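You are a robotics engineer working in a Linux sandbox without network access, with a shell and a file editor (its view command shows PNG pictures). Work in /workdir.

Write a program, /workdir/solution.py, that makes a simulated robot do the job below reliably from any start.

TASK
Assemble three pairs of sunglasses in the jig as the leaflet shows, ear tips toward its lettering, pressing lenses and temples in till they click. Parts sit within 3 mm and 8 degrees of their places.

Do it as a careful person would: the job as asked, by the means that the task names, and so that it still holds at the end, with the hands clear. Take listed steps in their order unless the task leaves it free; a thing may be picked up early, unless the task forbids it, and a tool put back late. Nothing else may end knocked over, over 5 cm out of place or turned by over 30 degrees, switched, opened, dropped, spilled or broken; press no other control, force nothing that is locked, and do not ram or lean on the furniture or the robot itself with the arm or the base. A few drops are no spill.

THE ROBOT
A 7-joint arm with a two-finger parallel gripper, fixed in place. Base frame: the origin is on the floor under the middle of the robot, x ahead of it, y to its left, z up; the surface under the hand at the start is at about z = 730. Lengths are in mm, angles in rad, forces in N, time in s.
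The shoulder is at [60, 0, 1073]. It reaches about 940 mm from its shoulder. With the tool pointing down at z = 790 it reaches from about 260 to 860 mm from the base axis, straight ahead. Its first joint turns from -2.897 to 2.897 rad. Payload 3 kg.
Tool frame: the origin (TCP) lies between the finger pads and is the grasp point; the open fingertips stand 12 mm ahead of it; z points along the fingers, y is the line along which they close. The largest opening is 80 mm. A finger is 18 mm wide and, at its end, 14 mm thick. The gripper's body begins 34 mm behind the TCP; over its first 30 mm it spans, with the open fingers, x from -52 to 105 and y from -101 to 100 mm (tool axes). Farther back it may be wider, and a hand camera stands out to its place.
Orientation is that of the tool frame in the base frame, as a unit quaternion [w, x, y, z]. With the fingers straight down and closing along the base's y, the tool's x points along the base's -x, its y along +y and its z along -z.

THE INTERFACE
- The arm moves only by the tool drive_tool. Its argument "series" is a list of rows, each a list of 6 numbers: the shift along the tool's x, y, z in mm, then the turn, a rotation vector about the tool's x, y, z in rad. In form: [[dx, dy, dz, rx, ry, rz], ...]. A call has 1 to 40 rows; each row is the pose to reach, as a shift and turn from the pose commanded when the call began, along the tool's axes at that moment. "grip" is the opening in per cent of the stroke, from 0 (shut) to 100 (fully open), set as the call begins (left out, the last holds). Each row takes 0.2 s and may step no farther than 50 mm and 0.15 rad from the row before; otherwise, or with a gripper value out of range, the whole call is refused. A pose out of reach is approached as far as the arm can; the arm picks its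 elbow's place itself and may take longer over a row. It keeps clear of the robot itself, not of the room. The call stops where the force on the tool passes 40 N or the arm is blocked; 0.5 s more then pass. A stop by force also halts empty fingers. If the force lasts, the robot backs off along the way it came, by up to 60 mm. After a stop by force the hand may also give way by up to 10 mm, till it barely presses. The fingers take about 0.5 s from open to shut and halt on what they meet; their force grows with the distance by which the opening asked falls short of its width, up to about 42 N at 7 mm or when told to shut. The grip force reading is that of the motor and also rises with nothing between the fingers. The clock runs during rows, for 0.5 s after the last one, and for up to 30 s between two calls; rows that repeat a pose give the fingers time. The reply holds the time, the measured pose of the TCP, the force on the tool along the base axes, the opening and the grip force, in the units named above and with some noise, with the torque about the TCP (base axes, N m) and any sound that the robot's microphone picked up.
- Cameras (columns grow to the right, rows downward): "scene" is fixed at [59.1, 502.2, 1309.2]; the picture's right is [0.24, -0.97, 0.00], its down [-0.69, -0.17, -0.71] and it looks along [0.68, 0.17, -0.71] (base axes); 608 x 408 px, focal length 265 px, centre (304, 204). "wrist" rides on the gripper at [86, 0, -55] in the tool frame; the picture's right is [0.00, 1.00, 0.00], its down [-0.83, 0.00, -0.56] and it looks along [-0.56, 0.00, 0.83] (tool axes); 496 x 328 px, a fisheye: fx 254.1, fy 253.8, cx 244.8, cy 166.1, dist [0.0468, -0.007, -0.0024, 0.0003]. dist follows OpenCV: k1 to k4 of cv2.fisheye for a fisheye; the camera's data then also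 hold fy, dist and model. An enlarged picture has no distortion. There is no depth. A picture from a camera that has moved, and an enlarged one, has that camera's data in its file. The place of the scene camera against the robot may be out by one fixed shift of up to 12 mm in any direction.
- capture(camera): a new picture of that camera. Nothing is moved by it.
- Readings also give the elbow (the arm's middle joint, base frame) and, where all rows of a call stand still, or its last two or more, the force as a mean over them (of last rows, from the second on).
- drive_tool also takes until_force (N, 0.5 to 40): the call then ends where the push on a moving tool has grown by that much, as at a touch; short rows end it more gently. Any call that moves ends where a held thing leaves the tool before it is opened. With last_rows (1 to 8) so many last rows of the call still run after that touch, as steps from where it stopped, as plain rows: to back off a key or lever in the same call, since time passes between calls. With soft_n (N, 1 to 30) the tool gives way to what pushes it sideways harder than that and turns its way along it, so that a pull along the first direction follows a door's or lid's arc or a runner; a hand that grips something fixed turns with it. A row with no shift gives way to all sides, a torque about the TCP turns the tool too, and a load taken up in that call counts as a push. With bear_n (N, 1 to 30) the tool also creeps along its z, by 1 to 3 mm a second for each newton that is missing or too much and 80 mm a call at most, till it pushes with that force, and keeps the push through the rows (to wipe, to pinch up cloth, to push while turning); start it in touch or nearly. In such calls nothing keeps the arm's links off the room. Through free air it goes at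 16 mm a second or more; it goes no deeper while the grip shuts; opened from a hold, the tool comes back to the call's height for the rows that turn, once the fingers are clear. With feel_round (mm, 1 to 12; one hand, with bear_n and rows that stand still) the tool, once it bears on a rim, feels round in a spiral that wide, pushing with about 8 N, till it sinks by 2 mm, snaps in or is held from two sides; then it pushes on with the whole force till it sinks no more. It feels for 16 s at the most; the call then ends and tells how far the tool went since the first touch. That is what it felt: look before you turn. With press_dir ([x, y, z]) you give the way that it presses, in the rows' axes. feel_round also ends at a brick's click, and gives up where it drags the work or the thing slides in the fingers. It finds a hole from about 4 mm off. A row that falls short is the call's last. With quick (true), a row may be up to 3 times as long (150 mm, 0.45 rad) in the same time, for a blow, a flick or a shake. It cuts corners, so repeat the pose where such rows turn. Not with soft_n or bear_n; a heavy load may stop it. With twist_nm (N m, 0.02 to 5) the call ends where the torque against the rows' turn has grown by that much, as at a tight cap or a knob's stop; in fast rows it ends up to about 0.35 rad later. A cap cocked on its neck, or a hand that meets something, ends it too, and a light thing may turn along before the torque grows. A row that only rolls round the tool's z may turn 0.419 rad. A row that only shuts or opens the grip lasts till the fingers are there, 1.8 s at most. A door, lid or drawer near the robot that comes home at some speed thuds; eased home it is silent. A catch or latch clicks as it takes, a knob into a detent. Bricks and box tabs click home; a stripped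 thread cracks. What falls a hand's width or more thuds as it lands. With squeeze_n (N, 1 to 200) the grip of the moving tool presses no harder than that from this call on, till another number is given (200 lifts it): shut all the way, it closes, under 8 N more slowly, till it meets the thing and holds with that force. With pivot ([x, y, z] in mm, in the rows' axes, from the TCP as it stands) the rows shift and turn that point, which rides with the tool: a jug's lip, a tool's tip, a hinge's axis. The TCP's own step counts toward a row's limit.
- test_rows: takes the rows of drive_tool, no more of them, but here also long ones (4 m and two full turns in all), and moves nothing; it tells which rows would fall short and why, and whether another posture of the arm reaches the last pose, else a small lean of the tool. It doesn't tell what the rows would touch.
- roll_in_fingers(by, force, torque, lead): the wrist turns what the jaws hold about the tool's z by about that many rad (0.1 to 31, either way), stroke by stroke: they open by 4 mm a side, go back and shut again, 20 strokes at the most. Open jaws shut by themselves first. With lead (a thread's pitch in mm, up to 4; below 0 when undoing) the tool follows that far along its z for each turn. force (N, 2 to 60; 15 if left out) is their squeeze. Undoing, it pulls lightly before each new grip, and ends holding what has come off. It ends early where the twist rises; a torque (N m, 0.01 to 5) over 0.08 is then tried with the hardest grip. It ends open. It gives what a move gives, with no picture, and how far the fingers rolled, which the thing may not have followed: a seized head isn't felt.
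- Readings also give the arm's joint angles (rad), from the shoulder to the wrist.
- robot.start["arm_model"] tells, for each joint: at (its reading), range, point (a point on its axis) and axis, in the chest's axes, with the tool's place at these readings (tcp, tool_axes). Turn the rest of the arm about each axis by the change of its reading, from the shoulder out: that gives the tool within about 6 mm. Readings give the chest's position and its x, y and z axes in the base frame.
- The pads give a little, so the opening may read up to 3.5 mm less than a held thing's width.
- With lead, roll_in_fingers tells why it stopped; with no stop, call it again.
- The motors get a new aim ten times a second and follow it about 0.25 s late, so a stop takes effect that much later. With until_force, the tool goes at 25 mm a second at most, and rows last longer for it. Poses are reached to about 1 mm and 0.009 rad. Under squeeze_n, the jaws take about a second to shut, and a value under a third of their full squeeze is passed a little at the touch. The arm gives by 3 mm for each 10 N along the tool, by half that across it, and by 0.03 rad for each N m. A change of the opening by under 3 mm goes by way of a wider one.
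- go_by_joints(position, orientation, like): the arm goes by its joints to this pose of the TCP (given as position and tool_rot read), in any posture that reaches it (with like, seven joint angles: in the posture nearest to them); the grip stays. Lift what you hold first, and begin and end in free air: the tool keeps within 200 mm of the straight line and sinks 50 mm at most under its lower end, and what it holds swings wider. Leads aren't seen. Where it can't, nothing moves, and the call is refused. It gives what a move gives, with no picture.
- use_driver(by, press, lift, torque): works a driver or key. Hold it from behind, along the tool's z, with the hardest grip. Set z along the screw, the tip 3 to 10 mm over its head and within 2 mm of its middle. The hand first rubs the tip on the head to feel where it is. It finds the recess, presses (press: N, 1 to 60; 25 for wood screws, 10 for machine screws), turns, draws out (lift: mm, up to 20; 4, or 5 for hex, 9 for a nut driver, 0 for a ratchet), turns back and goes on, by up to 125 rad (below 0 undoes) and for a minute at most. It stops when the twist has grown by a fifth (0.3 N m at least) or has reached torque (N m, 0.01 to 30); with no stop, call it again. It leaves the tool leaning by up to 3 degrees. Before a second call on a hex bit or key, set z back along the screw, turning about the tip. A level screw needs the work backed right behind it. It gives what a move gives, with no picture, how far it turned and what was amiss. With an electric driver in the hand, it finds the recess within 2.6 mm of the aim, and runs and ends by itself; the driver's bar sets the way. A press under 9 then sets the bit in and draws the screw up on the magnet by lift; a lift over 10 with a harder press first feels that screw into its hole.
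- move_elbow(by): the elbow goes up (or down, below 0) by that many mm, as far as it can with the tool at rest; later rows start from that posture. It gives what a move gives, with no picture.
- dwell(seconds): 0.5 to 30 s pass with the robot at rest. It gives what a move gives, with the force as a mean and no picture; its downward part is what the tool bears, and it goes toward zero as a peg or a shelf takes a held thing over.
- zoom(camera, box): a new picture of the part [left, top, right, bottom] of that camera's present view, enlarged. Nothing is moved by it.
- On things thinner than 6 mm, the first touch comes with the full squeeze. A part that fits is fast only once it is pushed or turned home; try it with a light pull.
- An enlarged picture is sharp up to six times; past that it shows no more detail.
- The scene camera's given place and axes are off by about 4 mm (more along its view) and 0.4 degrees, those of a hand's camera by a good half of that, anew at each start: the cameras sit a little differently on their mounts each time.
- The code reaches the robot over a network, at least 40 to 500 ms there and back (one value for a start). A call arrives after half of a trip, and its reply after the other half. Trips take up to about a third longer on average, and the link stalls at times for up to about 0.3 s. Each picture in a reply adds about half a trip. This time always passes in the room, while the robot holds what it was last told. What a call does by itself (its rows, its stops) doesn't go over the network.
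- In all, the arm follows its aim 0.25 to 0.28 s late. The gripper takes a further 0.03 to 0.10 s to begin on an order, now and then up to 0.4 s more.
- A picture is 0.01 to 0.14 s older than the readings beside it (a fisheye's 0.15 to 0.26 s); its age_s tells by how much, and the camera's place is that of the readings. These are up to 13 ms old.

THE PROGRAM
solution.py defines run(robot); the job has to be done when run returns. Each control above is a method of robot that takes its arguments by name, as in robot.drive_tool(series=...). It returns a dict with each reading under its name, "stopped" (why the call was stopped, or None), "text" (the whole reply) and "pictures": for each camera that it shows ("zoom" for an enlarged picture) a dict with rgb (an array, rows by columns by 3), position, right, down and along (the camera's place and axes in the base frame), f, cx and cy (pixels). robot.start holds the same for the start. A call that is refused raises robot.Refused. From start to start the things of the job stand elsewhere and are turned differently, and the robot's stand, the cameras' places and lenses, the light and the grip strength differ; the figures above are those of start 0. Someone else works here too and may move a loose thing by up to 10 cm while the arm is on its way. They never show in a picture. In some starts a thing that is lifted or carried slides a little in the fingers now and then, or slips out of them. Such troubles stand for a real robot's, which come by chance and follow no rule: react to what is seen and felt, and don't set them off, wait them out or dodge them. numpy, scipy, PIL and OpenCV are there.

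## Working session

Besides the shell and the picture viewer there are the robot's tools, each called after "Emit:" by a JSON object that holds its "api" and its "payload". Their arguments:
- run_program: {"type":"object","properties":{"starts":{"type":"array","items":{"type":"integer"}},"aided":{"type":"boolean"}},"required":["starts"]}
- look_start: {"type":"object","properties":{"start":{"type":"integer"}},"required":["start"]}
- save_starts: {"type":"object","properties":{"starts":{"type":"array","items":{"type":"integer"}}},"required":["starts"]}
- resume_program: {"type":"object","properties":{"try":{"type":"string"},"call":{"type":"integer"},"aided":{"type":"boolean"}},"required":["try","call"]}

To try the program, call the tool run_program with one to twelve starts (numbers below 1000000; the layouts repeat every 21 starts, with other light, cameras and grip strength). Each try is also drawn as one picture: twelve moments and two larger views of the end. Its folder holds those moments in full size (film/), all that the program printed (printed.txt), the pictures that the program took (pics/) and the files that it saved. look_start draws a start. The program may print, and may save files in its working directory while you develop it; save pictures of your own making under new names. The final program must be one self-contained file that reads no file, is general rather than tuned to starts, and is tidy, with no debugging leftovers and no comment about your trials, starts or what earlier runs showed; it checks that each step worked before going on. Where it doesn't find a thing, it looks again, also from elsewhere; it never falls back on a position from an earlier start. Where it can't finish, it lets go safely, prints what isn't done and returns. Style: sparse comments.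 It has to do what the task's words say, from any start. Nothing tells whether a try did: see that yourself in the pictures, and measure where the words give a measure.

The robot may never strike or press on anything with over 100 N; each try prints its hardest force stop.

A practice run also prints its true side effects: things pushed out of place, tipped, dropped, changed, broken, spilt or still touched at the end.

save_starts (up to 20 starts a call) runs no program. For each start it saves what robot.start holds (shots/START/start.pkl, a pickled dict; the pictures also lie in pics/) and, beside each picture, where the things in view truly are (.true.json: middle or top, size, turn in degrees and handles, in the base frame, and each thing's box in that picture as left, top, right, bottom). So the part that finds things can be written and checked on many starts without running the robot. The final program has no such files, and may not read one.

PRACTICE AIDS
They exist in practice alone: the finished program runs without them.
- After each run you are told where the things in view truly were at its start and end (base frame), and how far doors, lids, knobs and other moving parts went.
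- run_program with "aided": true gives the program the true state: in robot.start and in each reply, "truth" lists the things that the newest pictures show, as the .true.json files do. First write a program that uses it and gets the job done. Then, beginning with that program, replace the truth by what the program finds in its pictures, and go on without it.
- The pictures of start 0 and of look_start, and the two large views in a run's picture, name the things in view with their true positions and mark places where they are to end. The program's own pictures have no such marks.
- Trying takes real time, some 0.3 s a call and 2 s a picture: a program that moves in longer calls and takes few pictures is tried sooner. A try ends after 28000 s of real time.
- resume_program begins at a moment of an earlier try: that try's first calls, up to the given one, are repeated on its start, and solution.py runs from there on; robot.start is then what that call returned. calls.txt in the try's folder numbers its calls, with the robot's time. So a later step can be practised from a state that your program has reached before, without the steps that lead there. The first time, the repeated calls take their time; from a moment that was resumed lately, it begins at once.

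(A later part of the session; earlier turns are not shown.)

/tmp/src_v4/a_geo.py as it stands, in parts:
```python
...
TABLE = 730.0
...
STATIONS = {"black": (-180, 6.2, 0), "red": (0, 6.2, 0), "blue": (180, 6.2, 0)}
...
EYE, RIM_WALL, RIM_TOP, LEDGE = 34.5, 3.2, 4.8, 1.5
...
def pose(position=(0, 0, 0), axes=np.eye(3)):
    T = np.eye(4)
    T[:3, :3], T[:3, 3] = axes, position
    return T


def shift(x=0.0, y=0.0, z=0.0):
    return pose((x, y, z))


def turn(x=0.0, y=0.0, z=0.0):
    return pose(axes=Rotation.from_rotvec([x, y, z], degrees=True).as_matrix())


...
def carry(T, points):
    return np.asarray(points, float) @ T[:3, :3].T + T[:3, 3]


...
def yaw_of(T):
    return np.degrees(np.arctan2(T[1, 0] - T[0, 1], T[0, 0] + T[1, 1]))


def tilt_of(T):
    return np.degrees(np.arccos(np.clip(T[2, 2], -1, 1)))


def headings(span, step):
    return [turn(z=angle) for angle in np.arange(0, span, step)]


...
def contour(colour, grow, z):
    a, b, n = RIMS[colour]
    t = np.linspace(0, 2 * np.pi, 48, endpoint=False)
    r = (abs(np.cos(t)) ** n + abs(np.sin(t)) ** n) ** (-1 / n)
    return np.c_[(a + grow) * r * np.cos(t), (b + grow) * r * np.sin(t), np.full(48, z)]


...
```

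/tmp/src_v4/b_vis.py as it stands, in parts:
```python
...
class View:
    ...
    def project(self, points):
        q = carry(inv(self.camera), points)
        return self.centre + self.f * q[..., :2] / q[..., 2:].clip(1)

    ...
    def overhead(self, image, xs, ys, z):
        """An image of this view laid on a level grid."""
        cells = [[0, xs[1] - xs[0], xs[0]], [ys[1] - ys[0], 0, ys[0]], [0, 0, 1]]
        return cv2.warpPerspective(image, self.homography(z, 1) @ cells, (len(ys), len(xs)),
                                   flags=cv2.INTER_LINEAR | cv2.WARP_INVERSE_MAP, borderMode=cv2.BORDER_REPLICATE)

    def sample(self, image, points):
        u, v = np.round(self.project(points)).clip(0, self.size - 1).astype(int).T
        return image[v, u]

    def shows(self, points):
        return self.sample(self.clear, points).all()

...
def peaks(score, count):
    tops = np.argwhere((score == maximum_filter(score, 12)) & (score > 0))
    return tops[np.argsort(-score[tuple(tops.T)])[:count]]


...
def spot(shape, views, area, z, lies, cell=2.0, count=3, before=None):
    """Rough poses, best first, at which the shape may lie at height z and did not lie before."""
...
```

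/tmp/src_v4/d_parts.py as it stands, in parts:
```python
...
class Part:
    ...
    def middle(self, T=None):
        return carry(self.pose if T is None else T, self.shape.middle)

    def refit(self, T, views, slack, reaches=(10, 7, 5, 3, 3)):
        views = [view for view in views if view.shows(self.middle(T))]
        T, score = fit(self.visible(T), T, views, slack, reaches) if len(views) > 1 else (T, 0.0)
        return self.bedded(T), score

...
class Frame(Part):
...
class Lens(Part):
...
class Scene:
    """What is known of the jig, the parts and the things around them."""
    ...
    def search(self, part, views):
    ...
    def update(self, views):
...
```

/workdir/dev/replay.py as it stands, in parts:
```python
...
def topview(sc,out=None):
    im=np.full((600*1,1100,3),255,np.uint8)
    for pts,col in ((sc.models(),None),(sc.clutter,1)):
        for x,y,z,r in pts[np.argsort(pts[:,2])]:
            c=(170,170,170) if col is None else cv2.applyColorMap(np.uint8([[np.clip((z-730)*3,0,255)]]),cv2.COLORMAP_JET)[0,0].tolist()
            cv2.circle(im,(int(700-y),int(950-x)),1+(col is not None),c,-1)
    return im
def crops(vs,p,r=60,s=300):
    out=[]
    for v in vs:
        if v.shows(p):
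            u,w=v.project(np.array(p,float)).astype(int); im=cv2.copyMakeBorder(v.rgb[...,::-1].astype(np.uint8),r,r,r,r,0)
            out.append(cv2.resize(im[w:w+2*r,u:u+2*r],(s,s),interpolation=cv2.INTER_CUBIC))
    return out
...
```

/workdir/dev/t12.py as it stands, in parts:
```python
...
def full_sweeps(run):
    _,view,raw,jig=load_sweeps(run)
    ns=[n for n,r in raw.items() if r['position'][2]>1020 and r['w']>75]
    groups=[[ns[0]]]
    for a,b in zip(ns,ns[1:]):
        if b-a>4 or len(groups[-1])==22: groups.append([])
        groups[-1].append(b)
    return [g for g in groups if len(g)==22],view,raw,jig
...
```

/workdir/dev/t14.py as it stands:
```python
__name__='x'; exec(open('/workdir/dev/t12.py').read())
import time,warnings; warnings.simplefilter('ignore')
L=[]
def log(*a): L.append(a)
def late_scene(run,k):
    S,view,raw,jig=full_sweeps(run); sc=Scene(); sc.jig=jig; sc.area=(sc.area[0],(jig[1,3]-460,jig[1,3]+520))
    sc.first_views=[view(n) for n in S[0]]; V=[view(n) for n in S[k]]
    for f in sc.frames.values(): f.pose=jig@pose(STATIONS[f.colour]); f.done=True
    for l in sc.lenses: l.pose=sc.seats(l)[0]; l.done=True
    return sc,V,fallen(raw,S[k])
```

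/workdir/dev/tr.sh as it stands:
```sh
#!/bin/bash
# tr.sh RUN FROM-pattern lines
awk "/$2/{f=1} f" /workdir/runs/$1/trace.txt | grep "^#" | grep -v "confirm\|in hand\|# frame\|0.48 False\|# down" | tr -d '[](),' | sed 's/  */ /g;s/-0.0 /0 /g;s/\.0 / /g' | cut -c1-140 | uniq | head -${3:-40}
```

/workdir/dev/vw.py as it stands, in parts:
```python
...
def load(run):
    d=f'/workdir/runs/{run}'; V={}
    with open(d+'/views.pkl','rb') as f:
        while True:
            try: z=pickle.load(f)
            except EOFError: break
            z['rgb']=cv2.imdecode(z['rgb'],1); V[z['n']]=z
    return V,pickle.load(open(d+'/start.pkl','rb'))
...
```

```bash
cd /workdir; grep -n "\['" runs/022_start46/trace.txt | grep -v "snap" | cut -c1-250 | head -20; grep -A400 "TROUBLE" runs/022_start45/trace.txt | grep "# plan" | head -3| cut -c1-200;  grep "# plan" runs/022_start45/trace.txt | grep temple | cut -c1-130
```

```text
86:86 move_ 0 {'by': 300} -> [551.2, 214.0, 852.6] F [0.2, -0.4, 0.0] w 79.7 0.0 t 92.3 el 1340 ['out of reach, approached as far as the arm ca']
136:103 move_ 0 {'by': 300} -> [660.2, 43.9, 854.2] F [0.8, -0.3, 0.2] w 27.0 22.9 t 146.7 el 1313 ['out of reach, approached as far as the arm ca']
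154:119 drive [0.1, 0.7, 7.4, 7] {'until_force': 4, 'soft_n': 30} -> [660.3, 44.6, 757.8] F [-0.4, 0.2, 0.2] w 27.0 23.0 t 162.8 el 1260 ['stopped in row 7: the force on the tool chang']
166:128 move_ 0 {'by': 300} -> [752.6, -49.5, 802.2] F [0.1, 0.7, 0.4] w 39.8 0.0 t 178.8 el 1233 ['out of reach, approached as far as the arm ca']
205:159 drive [0.0, -0.0, -0.0, 1] {'grip': 0.0, 'squeeze_n': 25} -> [440.7, 355.2, 744.3] F [0.5, 0.5, 0.4] w 18.0 22.7 t 215.1 el 1292 ['stopped in row 1: the force on the tool passe']
212:165 move_ 0 {'by': 300} -> [659.5, 404.7, 790.7] F [-0.5, 0.2, -1.2] w 18.0 22.9 t 225.4 el 1196 ['out of reach, approached as far as the arm ca']
253:197 drive [-0.0, 0.0, 6.0, 8] {'until_force': 3, 'soft_n': 30} -> [660.5, 439.9, 759.2] F [-0.3, 0.0, -0.2] w 39.5 16.7 t 259.4 el 1157 ['stopped in row 8: the force on the tool chang']
298:235 drive [-0.2, 0.5, 6.7, 9] {'until_force': 3, 'soft_n': 30} -> [659.9, 370.5, 759.2] F [-0.4, -0.9, -0.3] w 39.4 18.1 t 301.3 el 1198 ['stopped in row 9: the force on the tool chang']
340:270 drive [-0.1, 0.1, 7.0, 9] {'until_force': 3, 'soft_n': 30} -> [658.6, 259.1, 759.5] F [0.2, 0.4, 0.4] w 45.2 17.4 t 340.4 el 1238 ['stopped in row 8: the force on the tool chang']
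376:299 drive [-0.1, -0.1, 6.0, 8] {'until_force': 3, 'soft_n': 30} -> [659.8, 189.6, 759.3] F [1.1, 0.3, 0.1] w 45.5 17.7 t 371.5 el 1251 ['stopped in row 6: the force on the tool chang']
412:328 drive [-0.0, 0.2, 6.0, 8] {'until_force': 3, 'soft_n': 30} -> [659.3, 79.2, 759.9] F [0.8, 0.4, 0.9] w 33.6 17.6 t 402.5 el 1270 ['stopped in row 5: the force on the tool chang']
429:342 move_ 0 {'by': 300} -> [567.6, 11.6, 810.0] F [-0.2, -0.5, -0.4] w 46.6 0.1 t 422.4 el 1327 ['out of reach, approached as far as the arm ca']
441:352 move_ 0 {'by': 300} -> [659.2, 10.2, 789.5] F [0.6, 0.8, -0.6] w 33.6 17.1 t 433.6 el 1285 ['out of reach, approached as far as the arm ca']
460:369 drive [0.4, -0.2, 7.4, 10] {'until_force': 3, 'soft_n': 30} -> [660.6, 10.5, 759.4] F [-0.2, 0.2, -0.2] w 33.6 17.0 t 449.5 el 1264 ['stopped in row 9: the force on the tool chang']
505:406 drive [1.6, 0.0, 5.9, 7] {'until_force': 4, 'soft_n': 30} -> [658.1, 474.3, 873.4] F [0.8, -0.3, 1.1] w 3.6 23.5 t 493.9 el 1232 ['stopped in row 7: the force on the tool chang']
601:487 drive [2.4, 0.0, 6.4, 8] {'until_force': 4, 'soft_n': 30} -> [659.0, 294.4, 873.7] F [0.4, 0.2, 1.8] w 3.7 22.4 t 578.4 el 1307 ['stopped in row 8: the force on the tool chang']
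# plan red temple 0.09 ([0.0, -9.0, 120.0], [-90.0, 15.0, -180.0]) [ -1. -17.  -2.] ([669.25, 106.49, 747.99], [-89.99, 0.0, -0.0]) True
# plan blue temple 0.12 ([0.0, -9.0, 120.0], [-90.0, 15.0, -180.0]) [ -0. -17.  -2.] ([669.18, 64.11, 747.99], [-89.97, 0.0, -0.0]) True
# plan blue temple 0.1 ([0.0, -9.0, 120.0], [-90.0, 15.0, -180.0]) [ -1. -17.  -2.] ([668.22, -73.55, 747.98], [-89.98, 0.0, -0.0]) True
# plan black temple 0.12 ([0.0, -9.0, 120.0], [-90.0, 15.0, -180.0]) [ -1. -16.  -2.] ([668.53, 423.92, 747.99], [-89.93, 0.0, -0.
# plan black temple 7.61 ([0.0, -9.0, 120.0], [-90.0, 15.0, -180.0]) [ -1. -16.  -2.] ([668.84, 286.68, 747.99], [-89.94, 0.0, -0.
# plan red temple 0.09 ([0.0, -9.0, 120.0], [-90.0, 15.0, -180.0]) [ -1. -16.  -2.] ([668.8, 243.94, 747.99], [-89.97, 0.0, -0.0])
# plan red temple 0.09 ([0.0, -9.0, 120.0], [-90.0, 15.0, -180.0]) [ -1. -17.  -2.] ([669.25, 106.49, 747.99], [-89.99, 0.0, -0.0]
# plan blue temple 0.12 ([0.0, -9.0, 120.0], [-90.0, 15.0, -180.0]) [ -0. -17.  -2.] ([669.18, 64.11, 747.99], [-89.97, 0.0, -0.0]
# plan blue temple 0.1 ([0.0, -9.0, 120.0], [-90.0, 15.0, -180.0]) [ -1. -17.  -2.] ([668.22, -73.55, 747.98], [-89.98, 0.0, -0.0]
```

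```bash
cd /workdir; sed -n 198,208p runs/022_start46/trace.txt | cut -c1-330; grep -h -B3 "force on the tool passe" runs/021_start36/trace.txt | cut -c1-300
cat > dev/t15.py <<'E'
__name__='x'; exec(open('/workdir/dev/t14.py').read())
run='022_start45'
S,view,raw,jig=full_sweeps(run); sc=Scene(); sc.jig=jig; sc.area=(sc.area[0],(jig[1,3]-460,jig[1,3]+520))
t=time.time(); sc.update([view(n) for n in S[0]]); print(time.time()-t)
c=sc.clutter; c=c[(c[:,2]>780)&(c[:,0]>500)&(c[:,0]<900)&(c[:,1]>-80)&(c[:,1]<500)]
print(c); cv2.imwrite('view/a.png',topview(sc))
E
export OMP_NUM_THREADS=1 OPENBLAS_NUM_THREADS=1; python dev/t15.py | tail -40
```

```text
153 drive [219.4, 129.8, 2.0, 7]  -> [438.9, 354.6, 801.9] F [0.0, 0.4, 0.3] w 39.5 0.0 t 208.3 el 1328 
154 drive [0.0, 0.0, 13.1, 1]  -> [440.1, 355.0, 788.1] F [0.6, 0.0, 0.7] w 39.5 0.0 t 209.1 el 1320 
155 dwell 0 {'seconds': 0.5} -> [440.2, 354.8, 788.3] F [-0.6, 0.5, -0.4] w 39.5 0.1 t 210.2 el 1318 
156 zoom
# locate 0.83 ([-0.01, 0.55, -0.06], [0.05, -0.12, 0.39])
157 go_by [440.4, 354.5, 757.0]  -> [440.1, 354.7, 757.5] F [0.1, -1.3, -0.4] w 39.5 0.0 t 211.5 el 1301 
158 drive [0.0, -0.0, 14.0, 9] {'until_force': 4, 'soft_n': 30} -> [440.1, 354.7, 743.6] F [-0.4, -0.8, 0.2] w 39.5 0.0 t 213.9 el 1292 
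159 drive [0.0, -0.0, -0.0, 1] {'grip': 0.0, 'squeeze_n': 25} -> [440.7, 355.2, 744.3] F [0.5, 0.5, 0.4] w 18.0 22.7 t 215.1 el 1292 ['stopped in row 1: the force on the tool passe']
160 drive [0.2, 0.1, -25.0, 4] {'soft_n': 30} -> [440.9, 355.5, 769.2] F [-0.1, 0.0, 0.9] w 18.0 23.1 t 216.5 el 1309 
161 dwell 0 {'seconds': 0.5} -> [440.9, 355.4, 768.9] F [1.4, -0.6, -0.7] w 18.0 23.1 t 217.6 el 1309 
162 zoom
# locate 0.79 ([-0.1, 0.32, -0.04], [-0.34, -0.14, 0.44])
289 go_by [423.9, 124.6, 757.0]  -> [423.9, 124.8, 757.2] F [0.6, 0.4, 2.0] w 40.1 0.1 t 408.9 el 1334 
290 drive [-0.0, 0.0, 14.0, 9] {'until_force': 4, 'soft_n': 30} -> [423.9, 124.8, 743.7] F [-0.2, 1.0, -0.1] w 40.1 0.1 t 411.4 el 1322 
291 drive [0.0, 0.0, -0.0, 1] {'grip': 0.0, 'squeeze_n': 25} -> [423.9, 124.7, 744.1] F [-1.1, -0.1, 4.5] w 26.7 0.0 t 412.4 el 1322 ['stopped in row 1: the force on the tool passe']
23.376815795898438
[[816.  21. 842.  10.]
 [816.  24. 842.  10.]
 [816.  27. 842.  10.]
 [819.  24. 838.  10.]
 [819.  24. 842.  10.]
 [819.  27. 838.  10.]
 [819.  27. 842.  10.]
 [819.  30. 838.  10.]
 [825.  93. 802.  10.]
 [825. 153. 802.  10.]
 [825. 156. 802.  10.]
 [828.  90. 802.  10.]
 [828.  93. 802.  10.]
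 [828.  96. 802.  10.]
 [828. 153. 802.  10.]
 [828. 156. 802.  10.]
 [831. 255. 802.  10.]
 [831. 255. 806.  10.]
 [834. 255. 802.  10.]
 [837. 255. 798.  10.]]
```

```bash
cd /workdir
cat > dev/t16.py <<'E'
__name__='x'; exec(open('/workdir/dev/t14.py').read())
import sys
over=shift(z=RIM_TOP)@turn(y=180)
def P(T): return np.round(T[:3,3]).tolist(), round(yaw_of(T)), round(tilt_of(T))
def both(f,T,V):
    out=[]
    for flip in (np.eye(4),over):
        A,s=f.refit(T@flip,V,(8,8,8,20,20,20)); out.append((round(s,2),round(tilt_of(A))))
    return out
S,view,raw,jig=full_sweeps('022_start50'); f=Frame('red')
print(both(f,pose((606.57,225.16,748.61),Rotation.from_euler('ZYX',[21.13,.44,14.65],degrees=True).as_matrix()),[view(n) for n in S[1]]))
for k in (2,3): print(both(f,jig@pose(STATIONS['red'])@shift(0,-1.6,7.6)@turn(x=10.7),[view(n) for n in S[k]]))
for s in range(42,54):
    run=f'022_start{s}'; S,view,raw,jig=full_sweeps(run); V=[view(n) for n in S[0]]; o=[]
    for c in STATIONS:
        m=re.search(rf'# search {c} frame front \S+ \((\[.*?\]), (\[.*?\])',open(f'runs/{run}/trace.txt').read())
        o.append(both(Frame(c),pose(eval(m[1]),Rotation.from_euler('ZYX',eval(m[2]),degrees=True).as_matrix()),V))
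    print(s,o)
E
export OMP_NUM_THREADS=1 OPENBLAS_NUM_THREADS=1; time python dev/t16.py
```

```text
[(0.06, 13), (0.07, 165)]
[(0.84, 14), (0.96, 166)]
[(0.83, 16), (0.96, 166)]
42 [[(0.78, 0), (0.6, 177)], [(0.87, 1), (0.69, 178)], [(0.76, 0), (0.75, 176)]]
43 [[(0.79, 0), (0.72, 179)], [(0.9, 1), (0.7, 180)], [(0.81, 2), (0.55, 178)]]
44 [[(0.83, 0), (0.63, 177)], [(0.86, 21), (0.77, 159)], [(0.84, 0), (0.63, 178)]]
45 [[(0.85, 0), (0.67, 178)], [(0.89, 0), (0.72, 180)], [(0.87, 26), (0.7, 153)]]
46 [[(0.8, 0), (0.75, 177)], [(0.85, 1), (0.66, 178)], [(0.88, 1), (0.61, 179)]]
47 [[(0.73, 17), (0.69, 161)], [(0.87, 19), (0.62, 161)], [(0.88, 1), (0.62, 176)]]
48 [[(0.85, 0), (0.69, 178)], [(0.82, 2), (0.62, 179)], [(0.87, 0), (0.67, 176)]]
49 [[(0.7, 1), (0.61, 175)], [(0.92, 0), (0.73, 179)], [(0.85, 11), (0.57, 170)]]
50 [[(0.13, 3), (0.13, 168)], [(0.05, 16), (0.06, 164)], [(0.06, 11), (0.07, 174)]]
51 [[(0.86, 0), (0.66, 176)], [(0.85, 13), (0.66, 169)], [(0.91, 0), (0.72, 179)]]
52 [[(0.87, 0), (0.7, 178)], [(0.84, 1), (0.63, 177)], [(0.88, 0), (0.69, 179)]]
53 [[(0.87, 0), (0.65, 178)], [(0.87, 10), (0.63, 170)], [(0.88, 0), (0.62, 177)]]
real	0m20.026s
user	0m19.414s
sys	0m1.419s
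```

```bash
cd /workdir
sed -i 's/if b-a>4 or len/if b-a>5 or len/' dev/t12.py
cat > dev/t17.py <<'E'
__name__='x'; exec(open('/workdir/dev/t14.py').read())
import glob
# all sweeps with a lens off its post and out of its seat
cases=[];ims=[]
for d in sorted(glob.glob('runs/02[01]_*')):
    run=d[5:]; S,view,raw,jig=full_sweeps(run); seen=set()
    for k,g in enumerate(S):
        for n in g:
            for t in raw[n]['truth'] or []:
                c=t['centre']
                if 'sun lens' in t['name'] and not (abs(c[2]-754)<.6 and t['tilt']<2) and not (abs(c[2]-746)<.6 and t['tilt']<2 and abs(c[0]-660)<2):
                    key=(t['name'],tuple(np.round(np.array(c)/8)))
                    if key in seen: continue
                    seen.add(key); cases.append((run,k,t['name'],c,t['yaw'],t['tilt'])); print(cases[-1])
                    vs=sorted((view(n) for n in g),key=lambda v:norm(v.project(np.array(c))-248)); ims+=crops(vs[:1],c,70,200)
pickle.dump(cases,open('dev/lenscases.pkl','wb'))
while len(ims)%6: ims.append(ims[0]*0)
cv2.imwrite('view/a.png',np.vstack([np.hstack(ims[i:i+6]) for i in range(0,len(ims),6)]))
E
export OMP_NUM_THREADS=1 OPENBLAS_NUM_THREADS=1; time python dev/t17.py
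```

```text
('020_start10', 2, 'round sun lens', [591.0, 425.0, 738.0], -87.0, 15)
('020_start10', 10, 'square sun lens', [664.0, 438.0, 750.0], -90.0, 10)
('020_start10', 10, 'square sun lens', [664.0, 369.0, 750.0], -90.0, 10)
('020_start10', 10, 'round sun lens', [642.0, 261.0, 746.0], 13.0, 0)
('020_start10', 10, 'round sun lens', [654.0, 193.0, 746.0], -83.0, 0)
('020_start12', 2, 'square sun lens', [622.0, 236.0, 744.0], -48.0, 0)
('020_start13', 1, 'oval sun lens', [582.0, -62.0, 732.0], -91.0, 0)
('020_start15', 1, 'oval sun lens', [600.0, 86.0, 738.0], -90.0, 23)
('020_start6', 2, 'round sun lens', [584.0, 260.0, 732.0], -110.0, 180)
('020_start6', 3, 'round sun lens', [660.0, 190.0, 746.0], -19.0, 180)
('021_start21', 0, 'round sun lens', [636.0, 188.0, 749.0], -91.0, 0)
('021_start26', 1, 'square sun lens', [617.0, 355.0, 744.0], -93.0, 0)
('021_start27', 1, 'round sun lens', [574.0, 246.0, 737.0], -97.0, 13)
('021_start28', 3, 'round sun lens', [594.0, 147.0, 738.0], -87.0, 17)
('021_start31', 2, 'square sun lens', [592.0, 241.0, 740.0], -105.0, 25)
('021_start31', 2, 'round sun lens', [578.0, 269.0, 745.0], -102.0, 36)
('021_start31', 15, 'round sun lens', [661.0, 303.0, 756.0], -86.0, 7)
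('021_start31', 17, 'round sun lens', [660.0, 303.0, 757.0], -91.0, 7)
('021_start31', 21, 'round sun lens', [678.0, 299.0, 750.0], -98.0, 10)
('021_start36', 3, 'round sun lens', [594.0, 264.0, 738.0], -93.0, 17)
('021_start38', 2, 'square sun lens', [556.0, 424.0, 739.0], 19.0, 16)
real	0m11.919s
user	0m10.624s
sys	0m1.226s
```

View /workdir/view/a.png

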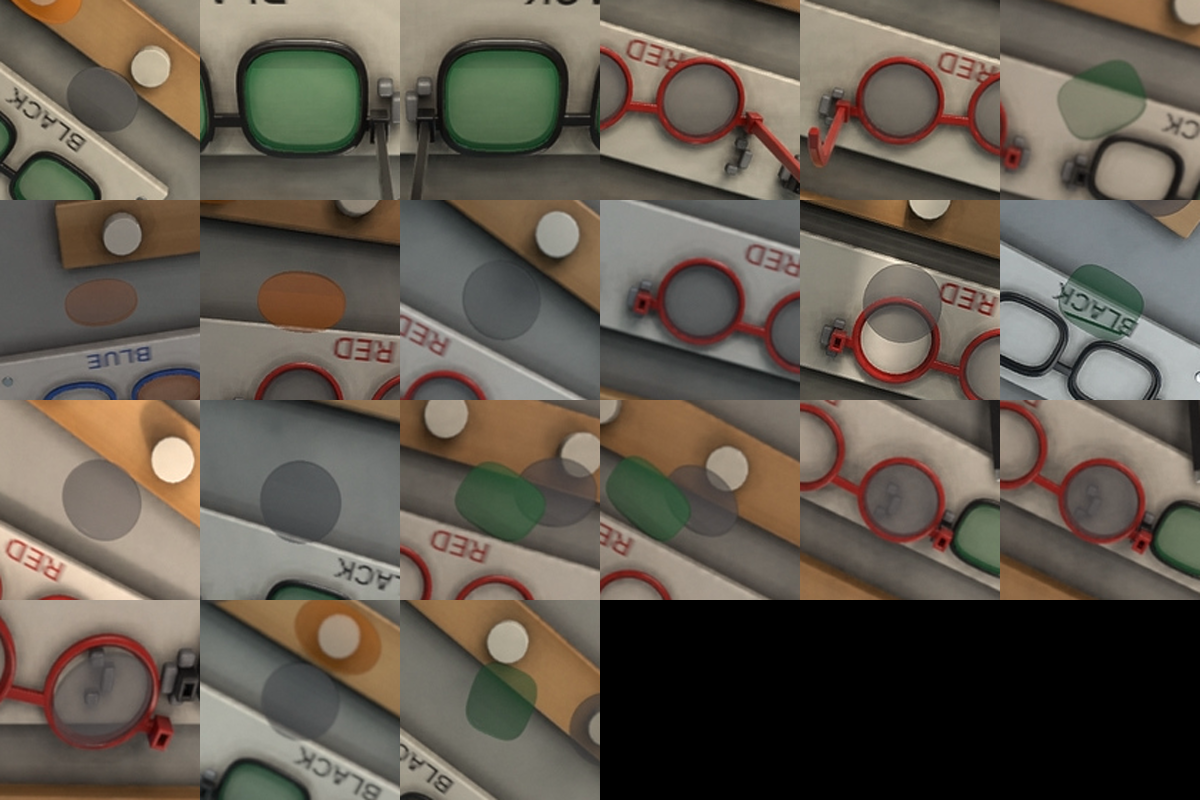

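```bash
cd /workdir; dev/tr.sh 020_start6 "INJECT grey" 14 | grep -v search
cat > dev/t18.py <<'E'
__name__='x'; exec(open('/workdir/dev/t14.py').read())
S,view,raw,jig=full_sweeps('021_start31'); area=((200,960),(jig[1,3]-460,jig[1,3]+520)); l=Lens('red'); c=np.array([578,269,745.])
for k in (2,8,9):
    V=[view(n) for n in S[k]]
    lies=[spin@turn(x=30)@inv(spin)@turn(z=90) for spin in headings(360,30)]
    for nm,shape in (('fill',l.shape),('edge',l.edge)):
      for LL in (lies,[turn(z=90)]):
        sp=spot(shape,V,area,TABLE+13,LL,1.5,20)
        for i,T in enumerate(sp):
            if norm(l.middle(T)-c)<12:
                A,s=l.refit(T,V,(8,8,8,20,20,20)); print(k,nm,len(LL),i,round(s,2),np.round(l.middle(A)),round(tilt_of(A)))
E
export OMP_NUM_THREADS=1 OPENBLAS_NUM_THREADS=1; time python dev/t18.py
```

```text
# INJECT grey lens 554.4 259.2 820.4 -88.87 0.16 -179.67
# TROUBLE grey lens practice drop
# plan grey lens 0.12 0 0 13.2 90 0 180 0. 0. -0. 659.89 190.63 743.99 -179.89 0 0 True
# locate 0.9 -0.21 0.5 -0.06 -0.22 -0.04 0.38
# laid 0.96 0.05 0.63 1.13 1.52 0.07 0.25
# pressed 1.19 -0.38 -0.51 0 -0.16 0 1
# plan orange lens 0.08 0 0 13.2 180 0 180 -0. -1. 83. 659.53 79.6 743.99 90.04 0 0 True
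# locate 0.97 -0.05 -0.07 0 0.46 -0.07 0.04
# laid 0.94 -0.31 0.48 1.17 0.4 -1.48 0.05
# pressed 0 -0.97 -0.41 0.08 0 -0.16 1
# plan orange lens 1.49 0 0 13.2 180 0 180 -0. -2. 83. 423.21 -14.69 729.99 90.01 0 0 False
# locate 0.96 0.03 -0.18 0 0.64 -0.22 0.06
real	0m6.295s
user	0m6.489s
sys	0m0.857s
```

```bash
cd /workdir; cat > dev/t18.py <<'E'
__name__='x'; exec(open('/workdir/dev/t14.py').read())
S,view,raw,jig=full_sweeps('021_start31'); area=((200,960),(jig[1,3]-460,jig[1,3]+520)); l=Lens('red'); c=np.array([578,269,745.])
B=[view(n) for n in S[0]]
for k in (2,4,8,12,13):
    V=[view(n) for n in S[k]]
    print(k,{(tuple(t['centre']),t['tilt']) for n in S[k] for t in raw[n]['truth'] if 'round' in t['name']})
    lies=[spin@turn(x=30)@inv(spin)@turn(z=90) for spin in headings(360,45)]
    print([(round(s,2),round(tilt_of(A))) for A,s in (l.refit(pose(c)@L_@shift(z=-2),V,(8,8,8,20,20,20)) for L_ in lies+[turn(z=90)])])
    for nm,shape in (('fill',l.shape),('edge',l.edge)):
      for LL in (lies,[turn(z=90)]):
        sp=spot(shape,V,area,TABLE+13,LL,1.5,40,before=B)
        for i,T in enumerate(sp):
            if norm(l.middle(T)-c)<15:
                A,s=l.refit(T,V,(8,8,8,20,20,20)); print(k,nm,len(LL),i,round(s,2),np.round(l.middle(A)),round(tilt_of(A)))
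E
export OMP_NUM_THREADS=1 OPENBLAS_NUM_THREADS=1; time python dev/t18.py
```

```text
2 {((549.0, 514.0, 754.0), 0), ((578.0, 269.0, 745.0), 36)}
[(0.38, 18), (0.72, 36), (0.72, 36), (0.73, 36), (0.34, 11), (0.24, 26), (0.26, 42), (0.27, 21), (0.37, 15)]
4 {((549.0, 514.0, 754.0), 0), ((578.0, 269.0, 745.0), 36)}
[(0.36, 18), (0.72, 37), (0.73, 37), (0.73, 36), (0.34, 12), (0.2, 34), (0.27, 42), (0.26, 17), (0.38, 15)]
8 {((660.0, 260.0, 746.0), 0), ((578.0, 269.0, 745.0), 36)}
[(0.34, 16), (0.76, 37), (0.75, 36), (0.75, 36), (0.36, 7), (0.28, 5), (0.22, 14), (0.26, 4), (0.35, 9)]
12 {((660.0, 260.0, 746.0), 0), ((580.0, 269.0, 744.0), 35)}
[(0.43, 26), (0.92, 35), (0.91, 35), (0.91, 35), (0.37, 13), (0.29, 19), (0.34, 40), (0.32, 41), (0.4, 18)]
13 {((660.0, 260.0, 746.0), 0), ((580.0, 269.0, 744.0), 35)}
[(0.4, 23), (0.93, 35), (0.93, 35), (0.93, 35), (0.36, 9), (0.25, 8), (0.25, 27), (0.24, 18), (0.39, 19)]
real	0m16.874s
user	0m19.209s
sys	0m2.160s
```

```bash
cd /workdir; cat > dev/t19.py <<'E'
__name__='x'; exec(open('/workdir/dev/t14.py').read())
def darkened(views,before,area,z,cell=2.0,count=20,mode=0):
    xs, ys = (np.arange(*span, cell) for span in area)
    def plan(views):
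        shown=[v.overhead(v.clear,xs,ys,z)[...,None] for v in views]
        return sum(s*np.log(v.overhead(v.rgb,xs,ys,z)+12) for s,v in zip(shown,views))/np.maximum(sum(shown),1),sum(shown)
    (a,n),(b,m)=plan(before),plan(views)
    d=((a-b)*(np.minimum(n,m)>1))
    d=d.max(2).clip(0,0.15) if mode==0 else d.mean(2).clip(0,0.1)
    ch=cv2.GaussianBlur(d,None,10/cell)
    return [shift(xs[i],ys[j],z) for i,j in peaks(ch,count)],ch
ims=[]
for run,k,name,c,yaw,tilt in pickle.load(open('dev/lenscases.pkl','rb'))+[('021_start31',k,'round',[579,269,745],0,36) for k in (3,8,12,13)]:
    if c[0]>640 or k==0: continue
    S,view,raw,jig=full_sweeps(run); area=((200,960),(jig[1,3]-460,jig[1,3]+520)); o=[]
    for mode in (0,1):
        sp,ch=darkened([view(n) for n in S[k]],[view(n) for n in S[0]],area,TABLE+12,mode=mode)
        d=[norm(T[:2,3]-c[:2]) for T in sp]; o.append((np.argmin(d),round(min(d))))
    print(run,k,name[:6],tilt,o); ims.append(ch)
cv2.imwrite('view/a.png',np.hstack(ims[-3:])*2500)
E
export OMP_NUM_THREADS=1 OPENBLAS_NUM_THREADS=1; time python dev/t19.py | sed 's/np.int64//g'
```

```text
020_start10 2 round  15 [((2), 3), ((8), 5)]
020_start12 2 square 0 [((1), 7), ((1), 10)]
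020_start13 1 oval s 0 [((5), 2), ((6), 1)]
020_start15 1 oval s 23 [((2), 2), ((7), 7)]
020_start6 2 round  180 [((5), 3), ((4), 3)]
021_start26 1 square 0 [((2), 9), ((0), 19)]
021_start27 1 round  13 [((2), 2), ((3), 4)]
021_start28 3 round  17 [((2), 0), ((2), 2)]
021_start31 2 square 25 [((3), 2), ((4), 3)]
021_start31 2 round  36 [((3), 30), ((4), 31)]
021_start36 3 round  17 [((3), 4), ((3), 4)]
021_start38 2 square 16 [((2), 4), ((5), 6)]
021_start31 3 round 36 [((5), 30), ((6), 29)]
021_start31 8 round 36 [((4), 28), ((5), 27)]
021_start31 12 round 36 [((15), 10), ((16), 10)]
021_start31 13 round 36 [((19), 13), ((13), 14)][ WARN:0@22.851] global loadsave.cpp:1063 imwrite_ Unsupported depth image for selected encoder is fallbacked to CV_8U.

real	0m23.199s
user	0m23.879s
sys	0m2.389s
```

```bash
cd /workdir; grep -B8 "TROUBLE.*met something" runs/021_start28/trace.txt | grep -v "zoom\|dwell" | cut -c1-150 | grep "locate\|until"; dev/tr.sh 021_start28 mount 60 | grep "blue frame" | head; grep -B8 "TROUBLE.*met something" runs/021_start31/trace.txt | cut -c1-150 | grep "locate\|until" | head -8;  dev/tr.sh 021_start31 "INJECT green" 60 | grep "plan green\|search green" | head -8; python - <<'E'
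import json,glob
seen={}
for f in glob.glob('/workdir/shots/*/pics/*.true.json')+glob.glob('/workdir/shots/*/*.true.json'):
    d=json.load(open(f)); d=d if isinstance(d,list) else d.get('things',d)
    for t in d:
        if any(k in t['name'] for k in ('board','batten','rack','jig','rest','strip')): seen.setdefault(t['name'],[]).append({k:v for k,v in t.items() if k in('centre','size','yaw')})
for k,v in seen.items(): print(k,v[:3])
E
```

```text
# locate 0.91 ([-0.27, -0.17, -0.02], [-0.05, 0.24, 0.17])
232 drive [-0.0, 0.0, 14.0, 9] {'until_force': 4, 'soft_n': 30} -> [751.8, 297.9, 754.9] F [-0.2, -0.2, 0.3] w 39.9 0.1 t 321.0 el 1155 ['stopped in r
# locate 0.91 ([-0.2, -0.3, -0.01], [-0.08, 0.17, 0.27])
312 drive [0.0, 0.0, 14.0, 10] {'until_force': 4, 'soft_n': 30} -> [751.7, 298.2, 754.9] F [0.0, 0.9, -0.4] w 40.0 0.0 t 426.3 el 1145 ['stopped in ro
# locate 0.9 ([-0.1, -0.23, -0.0], [-0.02, 0.16, 0.19])
393 drive [0.0, 0.0, 14.0, 9] {'until_force': 4, 'soft_n': 30} -> [751.9, 298.1, 755.0] F [0.0, -0.1, 0.3] w 39.6 0.1 t 532.8 el 1153 ['stopped in row
# search blue frame front 0.9 743.19 285.18 742.06 -111.64 -10.08 3.34
# search blue frame front 0.82 753.69 295.2 739.5 -99.5 -6.97 10.42
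# plan blue frame front 0.2 0 0 13.1 -90 0 180 -9. -9. -9. 660.12 -155.23 742 -90.01 0 0 True
# TROUBLE blue frame front the fingers met something
# plan blue frame front 0.55 0 0 13.1 -90 0 180 -8. -9. -9. 660.12 -155.23 742 -90.01 0 0 True
# TROUBLE blue frame front the fingers met something
# plan blue frame front 0.96 0 0 13.1 -90 0 180 -8. -9. -9. 660.12 -155.23 742 -90.01 0 0 True
# TROUBLE blue frame front the fingers met something
# plan blue frame front 1.61 68.7 9 17.8 -90 0 180 -8. -9. -8. 423.97 24.82 730 -90.01 0 0 False
# plan blue frame front 0.07 0 0 13.1 -90 0 180 -0. 0. -0. 660.12 -155.23 742 -90.01 0 0 True
# locate 0.71 ([-0.33, 0.11, -0.05], [-0.01, 0.04, -0.47])
452 drive [-0.0, 0.0, 14.0, 9] {'until_force': 4, 'soft_n': 30} -> [600.0, 238.1, 756.9] F [-0.4, -0.3, 0.2] w 61.8 0.0 t 748.0 el 1236 ['stopped in r
# locate 0.99 ([-0.01, 0.56, -0.05], [-0.02, 0.01, 0.39])
778 drive [0.0, 0.0, 14.0, 9] {'until_force': 4, 'soft_n': 30} -> [600.1, 239.0, 756.9] F [-0.4, 0.3, 1.4] w 61.6 0.1 t 1298.0 el 1227 ['stopped in ro
# locate 0.66 ([-0.36, 0.32, -0.03], [0.07, 0.01, -0.19])
933 drive [-0.0, 0.0, 14.0, 9] {'until_force': 4, 'soft_n': 30} -> [600.0, 237.8, 756.8] F [0.8, 0.3, 0.5] w 61.5 0.2 t 1566.4 el 1235 ['stopped in ro
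# locate 1.0 ([-0.36, 0.35, -0.02], [-0.03, 0.04, 0.11])
1086 drive [-0.0, -0.0, 14.0, 9] {'until_force': 4, 'soft_n': 30} -> [600.0, 238.0, 756.7] F [-0.3, -0.3, 0.5] w 61.8 0.1 t 1821.7 el 1231 ['stopped i
# search green lens 0.48 593.75 238.94 744.7 78.79 0.31 3.26
# search green lens 0.9 592.21 240.63 738.66 74.69 -0.14 24.75
# plan green lens 1.54 0 0 13.2 -90 0 180 7. 24. 165. 424.11 344.84 730 89.99 0 0 False
# plan green lens 1.55 0 0 13.2 90 0 180 7. 24. -15. 424.11 344.84 730 89.99 0 0 False
# plan green lens 2.08 0 0 13.2 -90 0 180 7. 24. 165. 424.11 344.84 730 89.99 0 0 False
# plan green lens 1.95 0 0 13.2 90 0 180 7. 24. -15. 424.11 344.84 730 89.99 0 0 False
# plan green lens 2.49 0 4.25 15.54 90 -20 -180 12. 43. -15. 424.11 344.84 730 89.99 0 0 False
# plan green lens 0.06 0 0 13.2 180 0 180 0. -0. 90. 660.38 369.85 743.99 89.97 0 0 True
lens board [{'centre': [505.0, 173.0, 741.0], 'size': [480.0, 44.0, 22.0], 'yaw': -102.0}, {'centre': [505.0, 173.0, 741.0], 'size': [480.0, 44.0, 22.0], 'yaw': -102.0}, {'centre': [520.0, 284.0, 741.0], 'size': [480.0, 44.0, 22.0], 'yaw': -91.0}]
```

```bash
cd /workdir; cat > dev/t20.py <<'E'
__name__='x'; exec(open('/workdir/dev/t14.py').read())
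import glob
res={}
for d in sorted(glob.glob('runs/02[12]_*')):
    run=d[5:]; S,view,raw,jig=full_sweeps(run)
    for g in S[1:5]:
        V=[view(n) for n in g]; tr=[t for n in g for t in raw[n]['truth'] or []]
        for c in STATIONS:
            for pl in Lens.places:
                T=jig@pose(STATIONS[c])@pl
                if tr:
                    if not any(c+' frame' in t['name'] and abs(t['centre'][0]-660)<2 and abs(t['centre'][1]-T[1,3])<37 for t in tr): continue
                    full=any('sun lens' in t['name'] and norm(t['centre'][:2]-T[:2,3])<30 for t in tr)
                elif g is S[-1] and run!='022_start50': full=True
                else: continue
                for off in ((0,) if full else (0,8)):
                    inner,outer=(carry(T@shift(x=off),contour(c if full else 'red',grow,0)) for grow in (-12,10))
                    r=[(np.median(v.sample(v.rgb,inner),0)/np.percentile(v.sample(v.rgb,outer)+1,75,0)).min() for v in V if v.shows(outer)]
                    res.setdefault((c,full),[]).append(np.median(r))
for k,v in sorted(res.items()): print(k,len(v),np.percentile(v,[0,10,50,90,100]).round(2))
E
export OMP_NUM_THREADS=1 OPENBLAS_NUM_THREADS=1; time python dev/t20.py; cat dev/sub.py
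```

```text
('black', False) 26 [0.97 0.97 1.03 1.07 1.13]
('black', True) 65 [0.56 0.58 0.6  0.63 0.66]
('blue', False) 40 [0.81 0.84 0.89 0.92 0.93]
('blue', True) 54 [0.46 0.55 0.56 0.57 0.59]
('red', False) 44 [0.62 0.98 1.   1.01 1.02]
('red', True) 55 [0.62 0.63 0.65 0.7  0.78]
def sub(f,a,b):
    f='/workdir/'+f
    s=open(f).read(); assert s.count(a)==1,(f,a,s.count(a)); open(f,'w').write(s.replace(a,b))
real	0m14.369s
user	0m12.320s
sys	0m1.867s
```

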